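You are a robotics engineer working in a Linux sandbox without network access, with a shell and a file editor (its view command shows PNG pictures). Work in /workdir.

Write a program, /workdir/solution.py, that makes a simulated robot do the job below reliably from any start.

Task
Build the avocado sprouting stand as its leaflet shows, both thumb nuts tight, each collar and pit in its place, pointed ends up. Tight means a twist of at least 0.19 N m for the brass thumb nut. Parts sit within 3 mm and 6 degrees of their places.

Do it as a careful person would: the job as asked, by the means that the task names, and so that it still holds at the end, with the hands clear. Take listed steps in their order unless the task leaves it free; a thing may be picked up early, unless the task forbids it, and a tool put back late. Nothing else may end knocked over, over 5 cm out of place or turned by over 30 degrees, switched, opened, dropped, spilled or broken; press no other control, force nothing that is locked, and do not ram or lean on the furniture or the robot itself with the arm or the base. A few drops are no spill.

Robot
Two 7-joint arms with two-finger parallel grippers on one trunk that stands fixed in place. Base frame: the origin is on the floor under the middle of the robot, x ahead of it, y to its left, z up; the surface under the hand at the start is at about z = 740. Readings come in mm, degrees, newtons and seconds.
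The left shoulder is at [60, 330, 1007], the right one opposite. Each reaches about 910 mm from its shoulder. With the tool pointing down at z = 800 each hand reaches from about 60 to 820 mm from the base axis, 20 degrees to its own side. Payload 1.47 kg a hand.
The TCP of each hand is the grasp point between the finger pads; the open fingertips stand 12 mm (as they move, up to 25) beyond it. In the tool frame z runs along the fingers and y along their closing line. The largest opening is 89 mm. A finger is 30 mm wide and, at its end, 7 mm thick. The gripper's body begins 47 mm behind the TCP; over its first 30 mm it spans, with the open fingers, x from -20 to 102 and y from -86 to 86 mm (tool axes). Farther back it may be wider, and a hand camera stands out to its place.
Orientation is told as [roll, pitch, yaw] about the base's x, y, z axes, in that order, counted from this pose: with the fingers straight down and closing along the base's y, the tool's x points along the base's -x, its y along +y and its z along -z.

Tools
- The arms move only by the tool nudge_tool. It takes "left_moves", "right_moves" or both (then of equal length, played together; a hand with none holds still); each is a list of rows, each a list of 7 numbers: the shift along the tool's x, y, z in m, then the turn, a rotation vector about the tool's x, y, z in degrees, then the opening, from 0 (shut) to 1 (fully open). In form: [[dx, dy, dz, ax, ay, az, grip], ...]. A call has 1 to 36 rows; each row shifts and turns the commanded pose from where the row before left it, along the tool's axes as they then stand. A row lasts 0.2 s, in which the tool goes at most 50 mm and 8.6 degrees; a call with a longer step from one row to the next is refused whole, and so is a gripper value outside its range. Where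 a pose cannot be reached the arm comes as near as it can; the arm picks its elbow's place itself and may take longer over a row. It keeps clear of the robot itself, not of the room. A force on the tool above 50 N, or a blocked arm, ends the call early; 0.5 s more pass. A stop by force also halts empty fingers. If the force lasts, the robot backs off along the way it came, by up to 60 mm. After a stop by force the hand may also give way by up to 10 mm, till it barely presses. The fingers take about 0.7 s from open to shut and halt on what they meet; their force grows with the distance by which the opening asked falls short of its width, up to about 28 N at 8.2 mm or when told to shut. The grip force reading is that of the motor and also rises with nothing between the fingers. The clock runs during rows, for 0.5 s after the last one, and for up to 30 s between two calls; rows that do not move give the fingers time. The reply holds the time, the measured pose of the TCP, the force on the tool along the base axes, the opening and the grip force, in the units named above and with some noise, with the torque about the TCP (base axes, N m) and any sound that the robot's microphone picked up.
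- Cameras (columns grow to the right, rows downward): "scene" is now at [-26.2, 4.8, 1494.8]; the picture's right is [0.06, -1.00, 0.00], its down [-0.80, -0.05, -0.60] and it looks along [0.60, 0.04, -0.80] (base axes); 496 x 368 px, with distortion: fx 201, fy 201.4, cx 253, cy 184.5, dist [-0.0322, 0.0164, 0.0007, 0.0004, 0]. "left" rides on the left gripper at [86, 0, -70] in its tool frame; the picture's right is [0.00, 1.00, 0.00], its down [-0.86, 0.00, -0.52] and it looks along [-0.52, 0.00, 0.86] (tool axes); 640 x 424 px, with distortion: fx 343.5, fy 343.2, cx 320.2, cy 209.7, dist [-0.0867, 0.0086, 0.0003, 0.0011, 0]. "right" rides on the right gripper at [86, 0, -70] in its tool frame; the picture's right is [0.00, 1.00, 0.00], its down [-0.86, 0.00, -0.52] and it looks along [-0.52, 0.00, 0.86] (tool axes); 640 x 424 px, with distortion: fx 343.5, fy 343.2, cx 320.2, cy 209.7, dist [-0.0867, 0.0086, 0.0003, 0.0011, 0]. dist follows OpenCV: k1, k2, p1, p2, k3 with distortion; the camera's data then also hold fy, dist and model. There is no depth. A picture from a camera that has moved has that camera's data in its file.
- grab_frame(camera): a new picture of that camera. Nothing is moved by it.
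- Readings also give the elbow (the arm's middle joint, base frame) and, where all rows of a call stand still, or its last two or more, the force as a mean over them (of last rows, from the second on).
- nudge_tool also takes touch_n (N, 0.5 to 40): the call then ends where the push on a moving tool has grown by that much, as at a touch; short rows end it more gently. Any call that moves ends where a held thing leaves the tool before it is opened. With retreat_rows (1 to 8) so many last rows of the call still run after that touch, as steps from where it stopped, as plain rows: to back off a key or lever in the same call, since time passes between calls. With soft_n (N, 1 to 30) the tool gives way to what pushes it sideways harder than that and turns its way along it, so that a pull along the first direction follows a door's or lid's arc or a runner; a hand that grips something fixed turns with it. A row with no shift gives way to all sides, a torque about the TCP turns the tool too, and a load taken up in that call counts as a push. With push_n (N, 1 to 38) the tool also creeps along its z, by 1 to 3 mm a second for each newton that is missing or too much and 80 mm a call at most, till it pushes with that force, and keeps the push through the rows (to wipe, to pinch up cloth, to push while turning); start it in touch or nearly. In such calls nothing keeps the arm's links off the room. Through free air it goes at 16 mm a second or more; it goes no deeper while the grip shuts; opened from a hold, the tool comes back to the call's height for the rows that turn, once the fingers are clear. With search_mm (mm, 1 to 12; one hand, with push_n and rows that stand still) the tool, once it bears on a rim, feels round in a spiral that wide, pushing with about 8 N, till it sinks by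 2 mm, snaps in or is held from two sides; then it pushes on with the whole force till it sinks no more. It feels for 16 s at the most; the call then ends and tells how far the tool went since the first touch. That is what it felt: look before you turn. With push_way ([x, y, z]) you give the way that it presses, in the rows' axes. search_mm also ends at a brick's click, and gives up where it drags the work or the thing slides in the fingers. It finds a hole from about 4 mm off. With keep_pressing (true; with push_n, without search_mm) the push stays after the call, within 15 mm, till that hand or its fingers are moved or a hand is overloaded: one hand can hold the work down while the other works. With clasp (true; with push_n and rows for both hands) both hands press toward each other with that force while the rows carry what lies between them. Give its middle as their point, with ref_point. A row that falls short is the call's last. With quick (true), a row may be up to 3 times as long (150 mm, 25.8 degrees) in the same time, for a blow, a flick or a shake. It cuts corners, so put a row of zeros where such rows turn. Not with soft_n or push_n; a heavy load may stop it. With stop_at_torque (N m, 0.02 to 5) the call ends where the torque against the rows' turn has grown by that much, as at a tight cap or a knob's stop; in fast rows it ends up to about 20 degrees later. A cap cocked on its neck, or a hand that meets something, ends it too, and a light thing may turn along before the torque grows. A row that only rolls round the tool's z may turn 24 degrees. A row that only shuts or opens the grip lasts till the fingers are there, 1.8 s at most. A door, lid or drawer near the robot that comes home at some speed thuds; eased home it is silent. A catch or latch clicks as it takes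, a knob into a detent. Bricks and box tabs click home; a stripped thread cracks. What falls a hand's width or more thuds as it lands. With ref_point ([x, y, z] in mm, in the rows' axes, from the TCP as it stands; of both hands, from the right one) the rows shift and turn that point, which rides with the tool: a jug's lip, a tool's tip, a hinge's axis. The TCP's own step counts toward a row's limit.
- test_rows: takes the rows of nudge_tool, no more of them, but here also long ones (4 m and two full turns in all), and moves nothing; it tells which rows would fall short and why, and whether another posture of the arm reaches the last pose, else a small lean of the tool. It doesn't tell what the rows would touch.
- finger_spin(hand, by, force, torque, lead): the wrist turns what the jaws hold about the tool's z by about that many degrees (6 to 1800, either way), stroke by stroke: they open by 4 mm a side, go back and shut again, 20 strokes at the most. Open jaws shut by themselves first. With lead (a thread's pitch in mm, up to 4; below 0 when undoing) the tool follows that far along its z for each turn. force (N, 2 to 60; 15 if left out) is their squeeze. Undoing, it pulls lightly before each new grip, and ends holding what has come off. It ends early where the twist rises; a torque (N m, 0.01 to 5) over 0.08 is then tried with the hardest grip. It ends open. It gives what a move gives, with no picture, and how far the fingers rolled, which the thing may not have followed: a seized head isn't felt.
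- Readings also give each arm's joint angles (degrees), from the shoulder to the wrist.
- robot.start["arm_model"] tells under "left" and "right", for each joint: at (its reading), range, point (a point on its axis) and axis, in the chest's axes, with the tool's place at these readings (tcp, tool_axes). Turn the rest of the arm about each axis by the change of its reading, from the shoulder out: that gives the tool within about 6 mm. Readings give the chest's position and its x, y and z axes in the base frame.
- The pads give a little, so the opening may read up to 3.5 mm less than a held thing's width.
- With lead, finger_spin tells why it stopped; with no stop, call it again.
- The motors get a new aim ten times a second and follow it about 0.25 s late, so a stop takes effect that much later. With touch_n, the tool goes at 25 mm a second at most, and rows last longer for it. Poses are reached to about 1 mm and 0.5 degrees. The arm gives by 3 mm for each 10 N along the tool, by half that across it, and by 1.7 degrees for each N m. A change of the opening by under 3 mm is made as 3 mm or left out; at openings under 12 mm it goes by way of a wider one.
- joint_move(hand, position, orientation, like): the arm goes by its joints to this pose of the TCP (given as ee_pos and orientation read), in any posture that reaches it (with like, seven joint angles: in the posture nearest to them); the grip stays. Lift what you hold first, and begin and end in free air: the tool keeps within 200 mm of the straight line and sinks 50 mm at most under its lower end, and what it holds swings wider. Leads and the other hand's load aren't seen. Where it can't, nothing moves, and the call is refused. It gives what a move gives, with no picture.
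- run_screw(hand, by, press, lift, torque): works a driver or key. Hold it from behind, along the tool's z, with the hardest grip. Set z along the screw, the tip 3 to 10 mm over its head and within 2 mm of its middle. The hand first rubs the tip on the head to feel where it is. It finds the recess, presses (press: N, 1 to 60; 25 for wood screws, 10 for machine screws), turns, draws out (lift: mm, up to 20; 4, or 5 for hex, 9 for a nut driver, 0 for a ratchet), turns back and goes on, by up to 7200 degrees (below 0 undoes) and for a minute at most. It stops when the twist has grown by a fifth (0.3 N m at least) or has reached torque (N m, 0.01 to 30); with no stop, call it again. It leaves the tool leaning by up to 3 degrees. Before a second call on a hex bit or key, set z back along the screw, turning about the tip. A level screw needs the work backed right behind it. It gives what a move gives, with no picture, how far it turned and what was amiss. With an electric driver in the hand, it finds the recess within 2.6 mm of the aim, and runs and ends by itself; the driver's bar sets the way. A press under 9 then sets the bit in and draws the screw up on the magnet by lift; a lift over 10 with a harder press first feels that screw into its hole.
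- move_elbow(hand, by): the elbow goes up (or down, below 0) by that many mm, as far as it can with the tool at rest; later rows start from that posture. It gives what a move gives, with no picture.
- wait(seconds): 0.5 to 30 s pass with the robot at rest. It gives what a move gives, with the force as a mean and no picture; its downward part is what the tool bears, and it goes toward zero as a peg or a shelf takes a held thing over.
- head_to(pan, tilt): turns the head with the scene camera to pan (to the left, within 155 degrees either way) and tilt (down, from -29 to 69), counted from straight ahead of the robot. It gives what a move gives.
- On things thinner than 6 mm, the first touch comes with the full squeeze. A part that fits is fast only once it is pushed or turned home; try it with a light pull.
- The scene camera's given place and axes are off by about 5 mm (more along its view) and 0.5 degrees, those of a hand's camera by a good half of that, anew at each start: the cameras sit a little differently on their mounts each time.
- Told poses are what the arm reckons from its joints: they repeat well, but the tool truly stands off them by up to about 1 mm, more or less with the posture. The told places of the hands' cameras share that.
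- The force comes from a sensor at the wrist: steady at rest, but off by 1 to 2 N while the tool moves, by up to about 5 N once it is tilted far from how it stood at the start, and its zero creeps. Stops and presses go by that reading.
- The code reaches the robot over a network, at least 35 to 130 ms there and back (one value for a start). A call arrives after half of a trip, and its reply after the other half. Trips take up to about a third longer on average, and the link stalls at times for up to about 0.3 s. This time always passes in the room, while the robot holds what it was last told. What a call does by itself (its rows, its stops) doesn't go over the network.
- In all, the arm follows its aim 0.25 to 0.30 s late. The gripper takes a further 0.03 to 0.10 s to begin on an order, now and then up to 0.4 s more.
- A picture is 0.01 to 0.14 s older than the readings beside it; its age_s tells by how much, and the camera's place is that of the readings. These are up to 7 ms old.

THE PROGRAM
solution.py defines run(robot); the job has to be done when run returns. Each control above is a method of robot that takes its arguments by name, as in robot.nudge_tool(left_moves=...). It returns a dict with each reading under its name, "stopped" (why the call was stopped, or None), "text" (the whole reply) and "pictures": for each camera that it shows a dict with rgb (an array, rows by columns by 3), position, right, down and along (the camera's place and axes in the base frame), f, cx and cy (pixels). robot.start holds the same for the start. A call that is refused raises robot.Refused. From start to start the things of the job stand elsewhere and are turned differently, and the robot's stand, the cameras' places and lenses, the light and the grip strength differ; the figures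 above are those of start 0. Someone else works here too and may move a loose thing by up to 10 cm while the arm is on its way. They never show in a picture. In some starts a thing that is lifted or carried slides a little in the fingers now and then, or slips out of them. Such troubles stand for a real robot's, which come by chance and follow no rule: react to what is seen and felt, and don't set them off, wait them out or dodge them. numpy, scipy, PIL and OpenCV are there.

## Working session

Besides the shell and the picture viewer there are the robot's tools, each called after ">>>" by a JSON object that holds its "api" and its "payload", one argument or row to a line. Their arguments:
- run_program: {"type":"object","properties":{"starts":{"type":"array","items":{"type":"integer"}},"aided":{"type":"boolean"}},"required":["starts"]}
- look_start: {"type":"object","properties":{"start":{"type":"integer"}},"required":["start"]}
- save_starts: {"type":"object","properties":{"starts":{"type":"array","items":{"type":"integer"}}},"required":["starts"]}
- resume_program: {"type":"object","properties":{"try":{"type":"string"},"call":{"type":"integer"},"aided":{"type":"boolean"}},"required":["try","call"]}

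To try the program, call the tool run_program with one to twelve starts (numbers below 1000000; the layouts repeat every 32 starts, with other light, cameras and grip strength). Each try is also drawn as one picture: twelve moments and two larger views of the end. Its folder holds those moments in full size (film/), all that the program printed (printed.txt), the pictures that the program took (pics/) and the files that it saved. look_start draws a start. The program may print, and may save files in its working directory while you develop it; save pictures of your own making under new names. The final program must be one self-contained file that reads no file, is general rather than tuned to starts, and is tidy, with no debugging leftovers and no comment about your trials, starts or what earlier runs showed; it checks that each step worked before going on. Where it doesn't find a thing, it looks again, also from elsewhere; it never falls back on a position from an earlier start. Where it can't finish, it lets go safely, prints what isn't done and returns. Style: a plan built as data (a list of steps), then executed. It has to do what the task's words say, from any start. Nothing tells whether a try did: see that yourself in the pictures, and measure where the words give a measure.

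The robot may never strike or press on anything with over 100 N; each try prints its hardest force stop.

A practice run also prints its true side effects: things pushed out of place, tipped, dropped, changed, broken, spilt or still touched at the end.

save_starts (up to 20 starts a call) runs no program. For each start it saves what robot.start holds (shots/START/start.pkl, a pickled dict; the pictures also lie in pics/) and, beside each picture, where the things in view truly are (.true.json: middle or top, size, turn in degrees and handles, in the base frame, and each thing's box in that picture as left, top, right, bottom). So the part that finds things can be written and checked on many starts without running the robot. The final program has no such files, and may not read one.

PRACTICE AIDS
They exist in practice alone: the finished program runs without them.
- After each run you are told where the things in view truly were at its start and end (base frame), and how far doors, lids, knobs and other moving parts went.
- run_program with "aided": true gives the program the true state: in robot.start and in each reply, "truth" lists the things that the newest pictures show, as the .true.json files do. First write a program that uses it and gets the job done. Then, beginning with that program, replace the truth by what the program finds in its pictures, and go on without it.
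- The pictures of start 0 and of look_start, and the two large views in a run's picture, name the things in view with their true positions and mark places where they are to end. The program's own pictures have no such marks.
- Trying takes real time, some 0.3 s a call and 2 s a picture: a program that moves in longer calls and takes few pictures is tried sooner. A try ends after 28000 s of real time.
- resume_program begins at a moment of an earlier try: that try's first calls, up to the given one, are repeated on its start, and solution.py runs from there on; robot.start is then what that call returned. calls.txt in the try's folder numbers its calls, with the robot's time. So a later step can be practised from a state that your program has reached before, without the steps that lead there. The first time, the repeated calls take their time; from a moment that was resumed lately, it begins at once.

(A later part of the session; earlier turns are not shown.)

```bash
cd /workdir && grep EXP runs/013_start5/log.txt; cat dev/x_insert.py; wc -l src/*
```

```text
EXP t12 0 prevmoved [0.3 0.3] slide 0.2 err [0.6 0.3] -> [ 0.5  0.4 12.2] [-0.1  0.1 -0.5]
EXP t12 0.8 prevmoved [-0.5 -0.1] slide 0.2 err [-0.2  1.3] -> [-0.2  0.8 -0.7] [-2.4  0.4  5.4]
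EXP t12 0.8 prevmoved [-0.7  0.1] slide 1.3 err [-0.2 -0.8] -> [-0.4 -0.  -0.7] [-2.1  1.3  5.8]
EXP t12 1.5 prevmoved [-1.  -0.7] slide 0.3 err [ 0.7 -1.1] -> [ 0.7 -0.7 14. ] [-0.4  0.3  0.5]
EXP t12 1.5 prevmoved [0.2 0.4] slide 0.4 err [1.2 1.9] -> [ 0.7  0.6 12. ] [ 0.  -0.2 -0.4]
EXP t12 2.2 prevmoved [-0.1  0. ] slide 0.4 err [-2.7  0.9] -> [-1.9  0.1 13.9] [ 0.2 -0.1 -0.8]
EXP t12 2.2 prevmoved [ 0.2 -0.1] slide 0.6 err [-0.2 -1.4] -> [ 0.4 -1.3 14.2] [ 0.3 -0.1 -0.5]
EXP soft 0 prevmoved [-0.1 -0.2] slide 0.6 err [0.1 0.3] -> [ 0.1  0.4 -1. ] [-2.4  0.6  5.4]
EXP soft 0.8 prevmoved [-1.   0.1] slide 0.6 err [-0.6  1.5] -> [-0.2  0.5 -1.1] [-2.6  0.7  5.4]
EXP soft 0.8 prevmoved [-0.8 -0.3] slide 0.6 err [-1.3 -0.9] -> [-1.9 -0.9 13.7] [-0.6  0.3 -0.2]
EXP soft 1.5 prevmoved [0.3 0. ] slide 0.8 err [ 1.5 -0.9] -> [ 2.1 -1.2 13.6] [-0.5 -0.1  0.3]
EXP soft 1.5 prevmoved [-0.4  0.3] slide 0.8 err [0.5 0.9] -> [ 0.1  0.8 -1.5] [-1.9 -1.   5.5]
EXP soft 2.2 prevmoved [-0.4  0.5] slide 0.8 err [-1.7  0.4] -> [-1.6  1.2 13.5] [-0.1  0.1 -0.3]
EXP soft 2.2 prevmoved [-0.3  0.2] slide 0.9 err [ 0.2 -2. ] -> [-0.2 -1.8 13.5] [-0.4  0.2  0.1]
EXP push 0 prevmoved [0.1 0.1] slide 1.0 err [-0.  -0.3] -> [ 0.1  0.4 -1.6] [-0.2  0.   0.2]
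EXP push 0.8 prevmoved [-0.4 -0.1] slide 1.1 err [-0.2  0.7] -> [-0.4  1.  -1.5] [ 0.1 -0.2  0. ]
EXP push 0.8 prevmoved [-0.8 -0.2] slide 0.8 err [-1.3 -0.6] -> [-0.1 -0.3 -1.8] [0.3 0.8 0.2]
EXP push 1.5 prevmoved [-0.7 -0.6] slide 2.1 err [ 0.4 -0.4] -> [ 1.5 -1.6 14.6] [-2.2  0.5  7.2]
EXP push 1.5 prevmoved [-0.2 -0.2] slide 0.1 err [1.1 1.3] -> [ 0.9  1.2 13.2] [-3.5  0.3  6.6]
EXP push 2.2 prevmoved [-0.1  0.3] slide 0.1 err [-2.   0.3] -> [-1.5  0.2 14.7] [-2.   0.4  8.7]
EXP push 2.2 prevmoved [ 0.1 -0. ] slide 0.2 err [ 0. -2.] -> [ 0.1 -3.  14.7] [-3.6  0.9  7.9]
def _exp(self,hand,tool,step):
    move=_N['move']
    def T(): return self.scene.base.pose@step.goal@flat(0,0,0,move.place.turn)@inverse(hand.hold)
    _N['on']=False; _mh=Builder.measure_hold
    for mode in ('t12','soft','push'):
        for k,d in enumerate((0,.8,.8,1.5,1.5,2.2,2.2)):
            self.go(hand,shifted(T(),(step.depth+11)*UP)); p=hand.picture(); b0=self.scene.base.pose@step.goal; sl=self.watch_hold(hand,p); self.measure_stand(p)
            mv=(self.scene.base.pose@step.goal-b0)[:2,3]
            t=shifted(T(),d*compass(k*105)); hand.move(shifted(t,(step.depth+3)*UP),20.); e0=(hand.pose@hand.hold-T()@hand.hold)[:2,3]
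            end=shifted(t,-4*UP)
            if mode=='t12': hand.move(end,2.5,touch_n=12)
            if mode=='soft': hand.move(end,2.5,touch_n=12,soft_n=1.5)
            if mode=='push':
                hand.move(end,2.5,touch_n=4)
                if hand.pose[2,3]-t[2,3]>2: hand.play([hand.aim]*8,push_n=8,push_way=[float(v) for v in -UP@t[:3,:3]])
            log('EXP',mode,d,'prevmoved',mv,'slide %.1f'%sl,'err',e0,'->',(hand.pose@hand.hold-T()@hand.hold)[:3,3],hand.force)
            hand.move(shifted(hand.aim,(T()[2,3]+step.depth+11-hand.aim[2,3])*UP),8.)
    raise SystemError
Builder.lower=_exp
_wrap(Builder,'put_in',before=lambda s,m,st:_N.update(move=m))
   10 src/00_head.py
   34 src/05_sizes.py
  116 src/10_geometry.py
  243 src/20_picture.py
   52 src/25_colour.py
  179 src/30_models.py
   47 src/35_calibration.py
  177 src/40_finding.py
  164 src/50_hand.py
  114 src/60_scene.py
  213 src/70_planning.py
  258 src/80_building.py
   29 src/90_plan.py
 1636 total
```

```bash
cd /workdir && cat src/00_head.py src/05_sizes.py src/10_geometry.py src/50_hand.py src/60_scene.py
```

```text
"""Build the avocado sprouting stand as its leaflet shows."""

import functools
import math

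import cv2
import numpy as np
from scipy import ndimage
from scipy.optimize import least_squares
from scipy.spatial.transform import Rotation
# ---------------------------------------------------------------- sizes (mm)
# Each part's frame stands at the middle of its foot, with z along its height.

TABLE = 740.0
BASE_HEIGHT = 22.0
POST_X = 130.0
VASE_X = 78.0
STAKE_SPOT = (39.0, 21.0)
TENON = 15.0
POST_SHOULDER = 73.0
POST_HEIGHT = 92.0
RAIL_THICKNESS = 9.0
RAIL_Z = BASE_HEIGHT - TENON + POST_SHOULDER
RAIL_TOP = RAIL_Z + RAIL_THICKNESS
VASE_Z = 16.0
VASE_HEIGHT = 100.0
BORE = 23.75
SPIGOT = 8.0
COLLAR_HEIGHT = 18.0
COLLAR_Z = VASE_Z + VASE_HEIGHT - SPIGOT
PIT_Z = COLLAR_Z + 4.5
PIT_BELLY = 17.0
PIT_PROFILE = ((0, 3), (1, 6.5), (3, 10.3), (6, 13.7), (10, 16.2), (14, 17.3), (17, 17.5), (21, 17.1), (26, 15.6),
               (31, 13.0), (36, 9.3), (40, 5.4), (43, 1.5))
STAKE_Z = 6.0
STAKE_LENGTH = 200.0
HOLDER_FLOOR = 5.0
RACK_SEATS = {"bare": (-10.0, 0.0, 47.0), "sprouted": (50.0, 0.0, 47.0), "stake": (86.0, 0.0, 12.0)}

FULL_OPENING = 88.8
ARM_SPAN = 648.9
WRIST_BACK = 246.8
WRIST_ASIDE = 76.0
CAMERA_SEAT = np.array([86.0, 0.0, -70.0])
# ---------------------------------------------------------------- geometry

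TOOL_DOWN = np.diag([-1.0, 1.0, -1.0])
UP = np.array([0.0, 0.0, 1.0])


class Trouble(Exception):
    """A step did not work out."""


def unit(v):
    return v / np.maximum(np.linalg.norm(v, axis=-1, keepdims=True), 1e-9)


def wrap(angle, period=360.0):
    return (angle + period / 2) % period - period / 2


def heading(v):
    return math.degrees(math.atan2(v[1], v[0]))


def compass(yaw):
    return np.array([math.cos(math.radians(yaw)), math.sin(math.radians(yaw)), 0.0])


def angle_between(a, b):
    return math.degrees(math.acos(np.clip(unit(a) @ unit(b), -1.0, 1.0)))


def rotation(vector):
    """The rotation matrix of a rotation vector in degrees."""
    return cv2.Rodrigues(np.radians(np.array(vector, float)))[0]


def rotation_vector(matrix):
    return Rotation.from_matrix(matrix).as_rotvec(degrees=True)


def swing(a, b):
    """The smallest rotation that takes direction a to direction b."""
    axis = np.cross(a, b)
    return rotation(unit(axis) * math.degrees(math.atan2(np.linalg.norm(axis), np.dot(a, b))))


def frame(position=(0, 0, 0), turn=None):
    pose = np.eye(4)
    pose[:3, 3] = position
    if turn is not None:
        pose[:3, :3] = turn
    return pose


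def flat(x, y, z, yaw=0.0):
    return frame((x, y, z), rotation((0, 0, yaw)))


def offset(six):
    """A pose from a shift (mm) and a rotation vector (degrees)."""
    return frame(six[:3], rotation(six[3:]))


def as_six(pose):
    return np.r_[pose[:3, 3], rotation_vector(pose[:3, :3])]


def inverse(pose):
    return frame(-pose[:3, :3].T @ pose[:3, 3], pose[:3, :3].T)


def moved(pose, points):
    return np.asarray(points, float) @ pose[:3, :3].T + pose[:3, 3]


def shifted(pose, by):
    return frame(pose[:3, 3] + by, pose[:3, :3])


def gap(a, b):
    """The level distance between two poses."""
    return float(np.linalg.norm(a[:2, 3] - b[:2, 3]))


def tilt(pose):
    return angle_between(pose[:3, 2], UP)


def tool_turn(yaw, pitch=0.0, roll=0.0):
    """A tool orientation. A positive pitch lifts the camera's side and aims the fingers that way."""
    return rotation((0, 0, yaw)) @ rotation((roll, pitch, 0)) @ TOOL_DOWN


def tool_angles(turn):
    """The yaw, pitch and roll that tool_turn takes."""
    yaw = heading((swing(turn[:, 2], -UP) @ turn @ TOOL_DOWN)[:, 0])
    roll, pitch, _ = rotation_vector(rotation((0, 0, -yaw)) @ turn @ TOOL_DOWN)
    return np.array([yaw, pitch, roll])


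def ring(radius, z, centre=(0.0, 0.0), count=32):
    a = np.arange(count) * 2 * np.pi / count
    return np.c_[centre[0] + radius * np.cos(a), centre[1] + radius * np.sin(a), np.full(count, float(z))]


def rectangle(half_x, half_y, z, centre=(0.0, 0.0)):
    return np.array([[centre[0] + i * half_x, centre[1] + j * half_y, z]
                     for i, j in ((1, -1), (1, 1), (-1, 1), (-1, -1))], float)


def lattice(xs, ys, zs, spacing=1e9):
    """Points over the surface of a box; by default its corners."""
    axes = [np.linspace(lo, hi, max(2, int(math.ceil(abs(hi - lo) / spacing)) + 1)) for lo, hi in (xs, ys, zs)]
    points = np.stack(np.meshgrid(*axes, indexing="ij"), -1)
    outer = np.ones(points.shape[:3], bool)
    outer[1:-1, 1:-1, 1:-1] = False
    return points[outer]
# ---------------------------------------------------------------- one arm


class Hand:
    """An arm with its gripper and camera."""

    def __init__(self, link, name, side):
        self.link, self.name, self.side = link, name, side
        self.shoulder = np.array([60.0, 330.0 * side, 1007.0])
        self.mount = np.zeros(9)
        self.rest = frame((412, 330 * side, 1046), tool_turn(180, 31))
        self.parking = frame((340, 470 * side, 1070), tool_turn(180 + 20 * side, 15))
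        self.seats = []
        self.aim = self.pose
        self.asked = FULL_OPENING
        self.part = None
        self.hold = None
        self.way_out = None

    def reading(self, name):
        return self.link.reply[f"{self.name}_{name}"]

    @property
    def told(self):
        turn = Rotation.from_euler("xyz", self.reading("orientation"), degrees=True).as_matrix()
        return frame(self.reading("ee_pos"), turn @ TOOL_DOWN)

    @property
    def pose(self):
        return shifted(self.told, self.mount[6:])

    @property
    def opening(self):
        return float(self.reading("gripper_width"))

    @property
    def force(self):
        return np.array(self.reading("ft_force"), float)

    @property
    def joints(self):
        return np.array(self.reading("joint angles"), float)

    def holds(self, part):
        return -5 < self.opening - part.kind.width < 3 and self.asked < part.kind.width

    def pad(self):
        """The middle between the pads in the tool's frame, with y across them and z as far down as may be."""
        down = unit(-self.pose[2, :3] * (1, 0, 1))
        return frame((0, 0, finger_reach(self.opening) - 10), np.array([np.cross((0, 1, 0), down), (0, 1, 0), down]).T)

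    def cramped(self):
        """Whether the elbow has wandered so far that a joint may run out of travel."""
        return bool((np.abs(self.joints[[0, 2, 4]]) > (100, 100, 60)).any())

    def wrist(self, tool):
        flange = tool[:3, 3] - WRIST_BACK * tool[:3, 2]
        inward = unit((self.shoulder - flange) * (1, 1, 0))
        lean = tool[:3, 2] - UP
        return flange + WRIST_ASIDE * (inward - lean * (inward @ tool[:3, 2]) / max(1 - tool[2, 2], 0.1))

    def spare_reach(self, tool):
        return ARM_SPAN - float(np.linalg.norm(self.wrist(tool) - self.shoulder))

    def bearing(self, tool):
        return heading(tool[:3, 3] - WRIST_BACK * tool[:3, 2] - self.shoulder)

    def twist(self, tool):
        """About where the last joint stands at this pose; it ends near 175 degrees either way."""
        return wrap(tool_angles(tool[:3, :3])[0] - self.bearing(tool) - 180)

    def within_reach(self, tool, spare=8.0):
        """The pose, drawn toward the shoulder as far as the arm's length demands."""
        for _ in range(4):
            lack = spare - self.spare_reach(tool)
            if lack <= 0.2:
                break
            tool = shifted(tool, 1.05 * lack * unit((self.shoulder - self.wrist(tool)) * (1, 1, 0)))
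        return tool

    def clear_of_shoulder(self, tool):
        outward = (tool[:3, 3] - WRIST_BACK * tool[:3, 2] - self.shoulder) * (1, 1, 0)
        return shifted(tool, max(0.0, 240 - np.linalg.norm(outward)) * unit(outward))

    def through(self, corners):
        return [pose for a, b in zip(corners, corners[1:]) if np.abs(a - b).max() > 1e-3 for pose in self.line(a, b)] or corners[-1:]

    def line(self, start, end, stride=45.0, count=None):
        """Poses from start to end, turning the way that the last joint allows."""
        a, b = tool_angles(start[:3, :3]), tool_angles(end[:3, :3])
        around = self.twist(end) - self.twist(start) + wrap(self.bearing(end) - self.bearing(start))
        b[0] = a[0] + (wrap(b[0] - a[0]) if abs(wrap(b[0] - a[0])) < 20 else around)
        shift = end[:3, 3] - start[:3, 3]
        count = count or math.ceil(max(1, np.linalg.norm(shift) / stride, np.linalg.norm(b - a) / 8))
        return [frame(start[:3, 3] + shift * k, tool_turn(*(a + (b - a) * k))) for k in np.arange(1, count + 1) / count]

    def rows(self, path, start=None):
        rows, last = [], self.aim if start is None else start
        grip = float(np.clip(self.asked / FULL_OPENING, 0, 1))
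        for pose in path:
            step = inverse(last) @ pose
            count = math.ceil(max(np.linalg.norm(step[:3, 3]) / 49, np.linalg.norm(rotation_vector(step[:3, :3])) / 8.5, 0.5))
            for k in range(1, count + 1):
                nearer = pose if k == count else last @ frame(step[:3, 3] / (count - k + 1),
                                                              rotation(rotation_vector(step[:3, :3]) / (count - k + 1)))
                piece = inverse(last) @ nearer
                rows.append([*map(float, piece[:3, 3] / 1000), *map(float, rotation_vector(piece[:3, :3])), grip])
                last, step = nearer, inverse(nearer) @ pose
        return rows

    def play(self, path, **options):
        """Send the tool through the poses. Gives why it was stopped, or None."""
        rows = self.rows(path)
        for first in range(0, len(rows), 36):
            stopped = self.link.call("nudge_tool", **{f"{self.name}_moves": rows[first:first + 36]}, **options)["stopped"]
            if stopped:
                break
        six = as_six(inverse(path[-1]) @ self.pose)
        if stopped or "push_n" in options or np.linalg.norm(six[:3]) > 5 or np.linalg.norm(six[3:]) > 2:
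            self.aim = self.pose
        else:
            self.aim = path[-1] @ offset(0.4 * six)
        return stopped

    def reaches(self, path):
        rows = self.rows(path)
        return len(rows) > 36 or "short" not in self.link.robot.test_rows(**{f"{self.name}_moves": rows})["text"]

    def reset(self):
        """Go to the resting pose in a posture that leaves the wrist room to turn either way."""
        self.link.call("joint_move", hand=self.name, position=self.rest[:3, 3].tolist(), orientation=[0, 31, 180],
                       like=[0, -50, 0, 155, 0, 44, 0])
        self.aim = self.pose

    def move(self, goal, stride=45.0, **options):
        return self.play(self.line(self.aim, goal, stride), **options)

    def set_opening(self, width):
        self.asked = float(np.clip(width, 0, FULL_OPENING))
        self.link.call("nudge_tool", **{f"{self.name}_moves": self.rows([self.aim] * 2)})

    def picture(self):
        data = self.link.robot.grab_frame(camera=self.name)["pictures"][self.name]
        picture = Picture(data, self.mount, self.told, self.opening)
        self.seats.append(as_six(inverse(self.told) @ picture.told))
        picture.told_tool = picture.told @ inverse(offset(np.median(self.seats, 0)))
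        if self.part:
            self.part.pose = picture.tool @ self.hold
        return picture


class Link:
    """The robot, with its latest readings."""

    def __init__(self, robot):
        self.robot = robot
        self.reply = robot.start

    def call(self, control, **arguments):
        try:
            self.reply = getattr(self.robot, control)(**arguments)
        except self.robot.Refused as refusal:
            raise Trouble(f"{control} was refused: {refusal}") from refusal
        return self.reply
# ---------------------------------------------------------------- what stands where


class Thing:
    """Something on the table; a part has a goal in the base's frame once it is built in."""

    def __init__(self, kind, pose):
        self.kind, self.pose = kind, pose
        self.goal = None
        self.bounded = None

    @property
    def movable(self):
        return self.goal is None and self.kind.width > 0 and self.kind is not BASE

    def bounds(self):
        """The lowest and highest corner of a box around each of its solids."""
        if self.bounded is not self.pose:
            corners = [moved(self.pose, solid.corners) for solid in self.kind.solids]
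            self.boxes, self.bounded = [(points.min(0), points.max(0)) for points in corners], self.pose
        return self.boxes


class Scene:
    def __init__(self):
        self.things = []
        self.base = None
        self.table = None

    def add(self, kind, pose):
        self.things.append(Thing(kind, pose))
        return self.things[-1]

    def loose(self, kind):
        return [thing for thing in self.things if thing.kind is kind and thing.goal is None]

    def set_base(self, pose):
        """Take a new measure of the base; all that is built in goes with it."""
        change = pose @ inverse(self.base.pose)
        for thing in self.things:
            if thing is self.base or thing.goal is not None:
                thing.pose = change @ thing.pose

    def distances(self, points, without=None, within=25.0):
        """How far the points keep from each thing that is near them."""
        x, y, z = np.ascontiguousarray(points.T)
        least, most = points.min(0) - within, points.max(0) + within
        result = {}
        for thing in self.things:
            for solid, (low, high) in zip(thing.kind.solids, thing.bounds()) if thing is not without else ():
                if (high > least).all() and (low < most).all():
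                    near = ((z < high[2] + within) & (x > low[0] - within) & (x < high[0] + within)
                            & (y > low[1] - within) & (y < high[1] + within))
                    if near.any():
                        result[thing] = min(result.get(thing, within), solid.distance(points[near], thing.pose))
        return result

    def clearance(self, points, without=None):
        return min([points[:, 2].min() - TABLE, 25.0, *self.distances(points, without).values()])

    def inland(self, points):
        """How far the points keep from the table's edge."""
        return min(cv2.pointPolygonTest(self.table, tuple(map(float, point[:2])), True) for point in points)

    def neighbours(self, poses, without):
        """The loose parts near any of these poses, the nearest first."""
        near = self.distances(np.array([pose[:3, 3] + 30 * UP for pose in poses]), without, 130.0)
        return sorted((thing for thing, distance in near.items() if thing.movable and distance < 130), key=near.get)

    def views(self, pictures, subject, reach=150):
        """The pictures, for finding a thing near where it is known to be."""
        own = (BASE, RAIL) if subject is self.base else ()
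        screens = [thing for thing in self.things if thing is not subject and gap(thing.pose, subject.pose) < 400
                   and not (thing.kind in own and thing.goal is not None)]
        return Views(pictures, *[(middle - reach, middle + reach) for middle in subject.pose[:2, 3]], screens)

    def built(self, kind):
        return [thing for thing in self.things if thing.kind is kind and thing.goal is not None]

    def take_stock(self, pictures):
        """Find all that is not known yet."""
        views = Views(pictures)
        views.keep_within(self.table, -15)
        for thing in self.things:
            if thing.kind is not REST:
                views.hide(thing.kind.shape(thing.pose))

        def note(kind, count, search):
            count -= sum(thing.kind is kind for thing in self.things)
            for pose in search(count) if count > 0 else ():
                self.add(kind, pose)
                if kind is not RACK:
                    views.hide(kind.shape(pose))

        def in_rack(kind, seat):
            return best_of([Views(pictures).fit(kind, rack.pose @ frame(RACK_SEATS[seat])) for rack in self.loose(RACK)], 0.3)

        note(RAIL, 1, lambda count: views.find_rail())
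        note(POST, 2, lambda count: views.find(POST, TABLE + HOLDER_FLOOR, count))
        posts = [post.pose for post in self.loose(POST)]
        if len(posts) == 2 and gap(*posts) < 65 and not self.loose(HOLDER):
            self.add(HOLDER, flat(*(posts[0] + posts[1])[:2, 3] / 2, TABLE, heading(posts[1][:3, 3] - posts[0][:3, 3])))
        note(RACK, 1, lambda count: views.find_rack())
        for name in ("bare", "sprouted"):
            note(PITS[name], 1, lambda count: in_rack(PITS[name], name))
        note(STAKE, 1, lambda count: in_rack(STAKE, "stake"))
        for rack in self.loose(RACK):
            views.hide(RACK.shape(rack.pose))
        note(PITS["leafy"], 1, lambda count: views.find_lying_pit(PITS["leafy"]))
        for kind in COLLARS.values():
            note(kind, 1, lambda count: views.find(kind))
        note(NUT, 2, lambda count: views.find(NUT, count=count))
        note(REST, 1, lambda count: views.find(REST, yaws=BOARD_YAWS))
        note(VASE, 3, lambda count: views.find(VASE, count=count))
```

```bash
cd /workdir && cat src/70_planning.py src/90_plan.py
```

```text
# ---------------------------------------------------------------- planning


def grip_on(kind, pitch, along=0.0, lying=False):
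    """The tool's pose in a part's frame when it holds the part with this pitch."""
    cos, sin = math.cos(math.radians(pitch)), abs(math.sin(math.radians(pitch)))
    aside = -np.clip(pitch / 4, -7, 7) if kind.height < 30 else 0.0
    height = kind.low + 10 * cos + (15 - abs(aside)) * sin
    if kind.layer == "pit":
        height = min(height, PIT_BELLY + 12)
    if lying:
        along += math.copysign(max(0.0, 10 * sin + (15 - abs(aside)) * cos + 0.5 - kind.width / 2), pitch)
    turn = tool_turn(0, pitch)
    return frame((along, 0, height) - turn @ (aside, 0, finger_reach(kind.width) - 10), turn)


def cheapest(options):
    return min(filter(None, options), key=lambda option: option.cost, default=None)


class Stance:
    """One way for a hand to be at a part: the tool's pose, how wide the fingers are and which way they leave."""

    def __init__(self, cost, turn, tool, opening, way):
        self.cost, self.turn, self.tool, self.opening, self.way = cost, turn, tool, opening, way


class Move:
    """How one hand takes a part up and sets it down, in its place (final) or on the table."""

    def __init__(self, part, goal, hand, grip, pick, place, cost):
        self.part, self.goal, self.hand, self.grip, self.pick, self.place, self.cost = part, goal, hand, grip, pick, place, cost
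        self.final = True


class Planner:
    EASY = 60.0
    HOPELESS = 170.0

    def __init__(self, scene, hands):
        self.scene, self.hands = scene, hands

    def rise(self, part, pose):
        """How far a part has to go up from a pose to be free."""
        cloud = moved(pose, part.kind.cloud)
        return next((z for z in range(10, 130, 4) if self.scene.clearance(cloud + z * UP, part) > 8), 130)

    def in_the_way(self, part, pose):
        """The loose parts that lie in or over a part's room at this pose."""
        cloud = moved(pose, part.kind.cloud) + np.arange(8, 90, 8)[:, None, None] * UP
        return [thing for thing, distance in self.scene.distances(cloud.reshape(-1, 3), part).items()
                if distance < -1 and thing.movable and thing.pose[2, 3] > pose[2, 3] - thing.kind.width
                and not (part.kind is RAIL and thing.kind in COLLARS.values())]

    def crowding(self, part, pose, tool, opening, way):
        """What it costs to bring the gripper this way to this pose."""
        points = moved(tool, gripper_cloud(round(opening))) + np.array([0, 12, 30, 60])[:, None, None] * way
        room = [3 * (points[0, :, 2].min() - TABLE - 1)]
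        if room[0] > 0.5:
            room += [distance - 2 * (thing.goal is None and distance < 12)
                     for thing, distance in self.scene.distances(points.reshape(-1, 3), part, 12.0).items()]
        if part.kind is PITS["leafy"]:
            room.append(part.kind.solids[-1].distance(points.reshape(-1, 3), pose))
        if part.kind.height > 60:
            room.append(part.kind.solids[-1 - (part.kind is PITS["leafy"])].distance(
                points[:, -len(GRIPPER_BODY):].reshape(-1, 3), pose) + 4)
        if min(room) < 0.5:
            return math.inf
        return sum((12 - distance) ** 2 / 10 + 20 / distance - 20 / 12 for distance in room if distance < 12)

    def stance(self, hand, part, pose, grip, turns, rise, limit):
        """The best stance among these turns about the part's axis that costs less than limit, or None."""
        options = []
        for turn in turns:
            tool = pose @ flat(0, 0, 0, turn) @ grip
            slant = angle_between(tool[:3, 2], -UP)
            if slant < (82 if tool[2, 3] > TABLE + 150 else 72):
                spare, twist = hand.spare_reach(shifted(tool, rise * UP)), abs(hand.twist(tool))
                if spare > 4 and twist < (150 if slant < 25 else 110):
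                    options.append(((slant / 12) ** 2 + (twist / 60) ** 2 + 60 / spare, turn, tool))
        best = None
        for effort, turn, tool in sorted(options, key=lambda option: option[0]):
            for room, narrowness in ((22, 0), (12, 3)):
                for way in (UP, -tool[:3, 2])[:1 + (tool[2, 2] > -0.99)]:
                    if effort + narrowness < limit - 0.5:
                        cost = effort + narrowness + self.crowding(part, pose, tool, part.kind.width + room, way)
                        if cost < limit:
                            best, limit = Stance(cost, turn, tool, part.kind.width + room, way), cost
        return best

    def grips(self, part):
        """The grips on a part, each with the turns about its axis in which it may be used and a cost of its own."""
        kind = part.kind
        if kind is RAIL:
            return [(flat(0, 0, 0, turn) @ grip_on(kind, pitch, along), (0,), abs(along) / 4)
                    for along in (0, 20, -20, 39, -39) for pitch in (0, 15, -15) for turn in (0, 180)]
        lying = tilt(part.pose) > 45
        pitches = (60, 50, 70, 40, 80, 90) if lying else (40, 50, 60, 70) if kind is PITS["leafy"] else (0, 10, 20, 30, 40)
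        if lying and kind is STAKE:
            pitches = (80, 70, 90)
        return [(grip_on(kind, pitch, lying=lying), range(0, 360, 90 if kind.sides else 10 if lying else 15), 0.0)
                for size in pitches for pitch in {size, -size}]

    def transfer(self, part, goal, upright_tool=False, limit=HOPELESS):
        """The best way to take a part from where it is to a goal with one hand, or None."""
        if self.in_the_way(part, part.pose) or self.in_the_way(part, goal):
            return None
        rises = self.rise(part, part.pose), self.rise(part, goal)
        best = None
        for grip, turns, cost in self.grips(part):
            for hand in self.hands if grip[2, 2] < -0.999 or not upright_tool else ():
                pick = self.stance(hand, part, part.pose, grip, turns, rises[0], limit - cost)
                place = pick and self.stance(hand, part, goal, grip, turns, rises[1], limit - cost - pick.cost)
                if place:
                    best = Move(part, goal, hand, grip, pick, place, cost + pick.cost + place.cost)
                    limit = best.cost
        return best

    def can_be_taken(self, part):
        rise = self.rise(part, part.pose)
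        return not self.in_the_way(part, part.pose) and any(
            self.stance(hand, part, part.pose, grip, turns, rise, self.HOPELESS)
            for grip, turns, _ in self.grips(part) for hand in self.hands)

    def free_spots(self, part, shun=()):
        """Poses on the open table, far from those to shun, where a part can be set down; the roomiest first."""
        poses = [flat(0, 0, 0, heading(part.pose[:, 0]))]
        if part.kind in (STAKE, POST, *PITS.values()):
            poses = [flat(0, 0, 0, yaw) @ part.kind.lying() for yaw in range(0, 360, 45)]
        spots = []
        for x in range(360, 721, 40):
            for y in range(-400, 401, 40):
                for pose in poses if all(gap(frame((x, y, 0)), other) > 150 for other in shun) else ():
                    pose = shifted(pose, (x, y, TABLE))
                    cloud = moved(pose, part.kind.cloud)
                    room = min([self.scene.inland(cloud[::5]) - 30, 70, *self.scene.distances(cloud, part, 70.0).values()])
                    if room > 15:
                        spots.append((pose, room - math.hypot(x - 500, y) / 12))
        return [pose for pose, _ in sorted(spots, key=second, reverse=True)]

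    def aside(self, part, shun=(), onward=lambda: 0.0):
        """A move to a free spot on the table, with the cost of going on from there."""
        start, found = part.pose, []
        for spot in self.free_spots(part, shun)[:120] if self.can_be_taken(part) else ():
            part.pose = spot
            rest = onward()
            part.pose = start
            move = rest is not None and self.transfer(part, spot)
            if move:
                move.final, move.cost = False, move.cost + rest + 20
                found.append(move)
                if move.cost < self.EASY or len(found) > 5:
                    break
        return cheapest(found)

    def next_move(self, parts, goal, upright_tool):
        """The move that best brings one of these parts nearer to the goal: straight there, by way of the table,
        or the move of another part that is in the way."""

        def straight(part):
            move = self.transfer(part, goal, upright_tool)
            return move and move.cost

        def own_move(part):
            move = self.transfer(part, goal, upright_tool)
            if move and move.cost < self.EASY or self.in_the_way(part, goal):
                return move
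            return cheapest([move, self.aside(part, onward=lambda: straight(part))])

        best = cheapest(self.transfer(part, goal, upright_tool, self.EASY) for part in parts) or cheapest(map(own_move, parts))
        for part in parts if not best or best.cost > 2 * self.EASY else ():
            for other in self.scene.neighbours((part.pose, goal), part)[:4]:
                self.scene.things.remove(other)
                freed = own_move(part)
                self.scene.things.append(other)
                if freed and (not best or freed.cost + 40 < best.cost):
                    best = cheapest([best, self.aside(other, (part.pose, freed.goal, goal), lambda: freed.cost)])
        if not best:
            raise Trouble("no hand can take the part to its place")
        return best

    def route(self, hand, goal):
        """Poses that take a hand, with what it holds, to a goal over all that is in the way."""
        cloud = gripper_cloud(round(max(hand.asked, hand.opening)))
        if hand.part:
            cloud = np.vstack([cloud, moved(hand.hold, hand.part.kind.cloud)])

        def clearance(pose):
            return self.scene.clearance(moved(pose, cloud), hand.part)

        start = hand.aim
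        ends = [min(16.0, clearance(pose) - 1) for pose in (start, goal)]
        lowest = max(start[2, 3], goal[2, 3])
        best = None
        for height in np.arange(lowest, max(1200, lowest + 1), 25):
            above = [hand.within_reach(shifted(pose, (height - pose[2, 3]) * UP)) for pose in (start, goal)]
            for retreat in (0, 120, -70):
                middle = shifted(hand.line(*above, count=2)[0], (-retreat, 0, 0))
                corners = [start, above[0], hand.within_reach(hand.clear_of_shoulder(middle)), above[1], goal]
                legs = [hand.line(a, b, 15.0) for a, b in zip(corners, corners[1:])]
                slack = math.inf
                for leg, need in zip(legs, (ends[0], 16.0, 16.0, ends[1])):
                    for pose in leg:
                        slack = min(slack, clearance(pose) - need)
                        if best and slack <= best[0]:
                            break
                if not best or slack > best[0]:
                    best = slack, corners
                if slack >= 0:
                    return hand.through(corners)
        if best[0] < -12:
            raise Trouble("there is no free way for the hand")
        return hand.through(best[1])
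# ---------------------------------------------------------------- the plan


class Step:
    """A part, its place in the base's frame, and how far it goes down from where it first meets its seat."""

    def __init__(self, name, kind, place, depth, slack=2.5):
        self.name, self.kind, self.goal, self.depth, self.slack = name, kind, frame(place), depth, slack


PLACES = (("NEW", -VASE_X, "white", "bare"), ("SPROUTED", 0.0, "teal", "sprouted"), ("IN LEAF", VASE_X, "yellow", "leafy"))
ENDS = (("NEW", -POST_X), ("IN LEAF", POST_X))

PLAN = [
    *[Step(f"the post at the {end} end", POST, (x, 0, BASE_HEIGHT - TENON), TENON) for end, x in ENDS],
    Step("the rail", RAIL, (0, 0, RAIL_Z), POST_HEIGHT - POST_SHOULDER),
    *[Step(f"the thumb nut at the {end} end", NUT, (x, 0, RAIL_TOP), 10) for end, x in ENDS],
    *[Step(f"the vase at {label}", VASE, (x, 0, VASE_Z), RAIL_TOP - VASE_Z, 3) for label, x, _, _ in PLACES],
    *[Step(f"the {colour} collar", COLLARS[colour], (x, 0, COLLAR_Z), SPIGOT + 4, 4) for _, x, colour, _ in PLACES],
    *[Step(f"the {pit} pit", PITS[pit], (x, 0, PIT_Z), 45, 12) for _, x, _, pit in PLACES],
    Step("the stake", STAKE, (*STAKE_SPOT, STAKE_Z), RAIL_TOP - STAKE_Z, 10),
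]


def run(robot):
    builder = Builder(robot)
    builder.survey()
    for step in PLAN:
        builder.carry_out(step)
```

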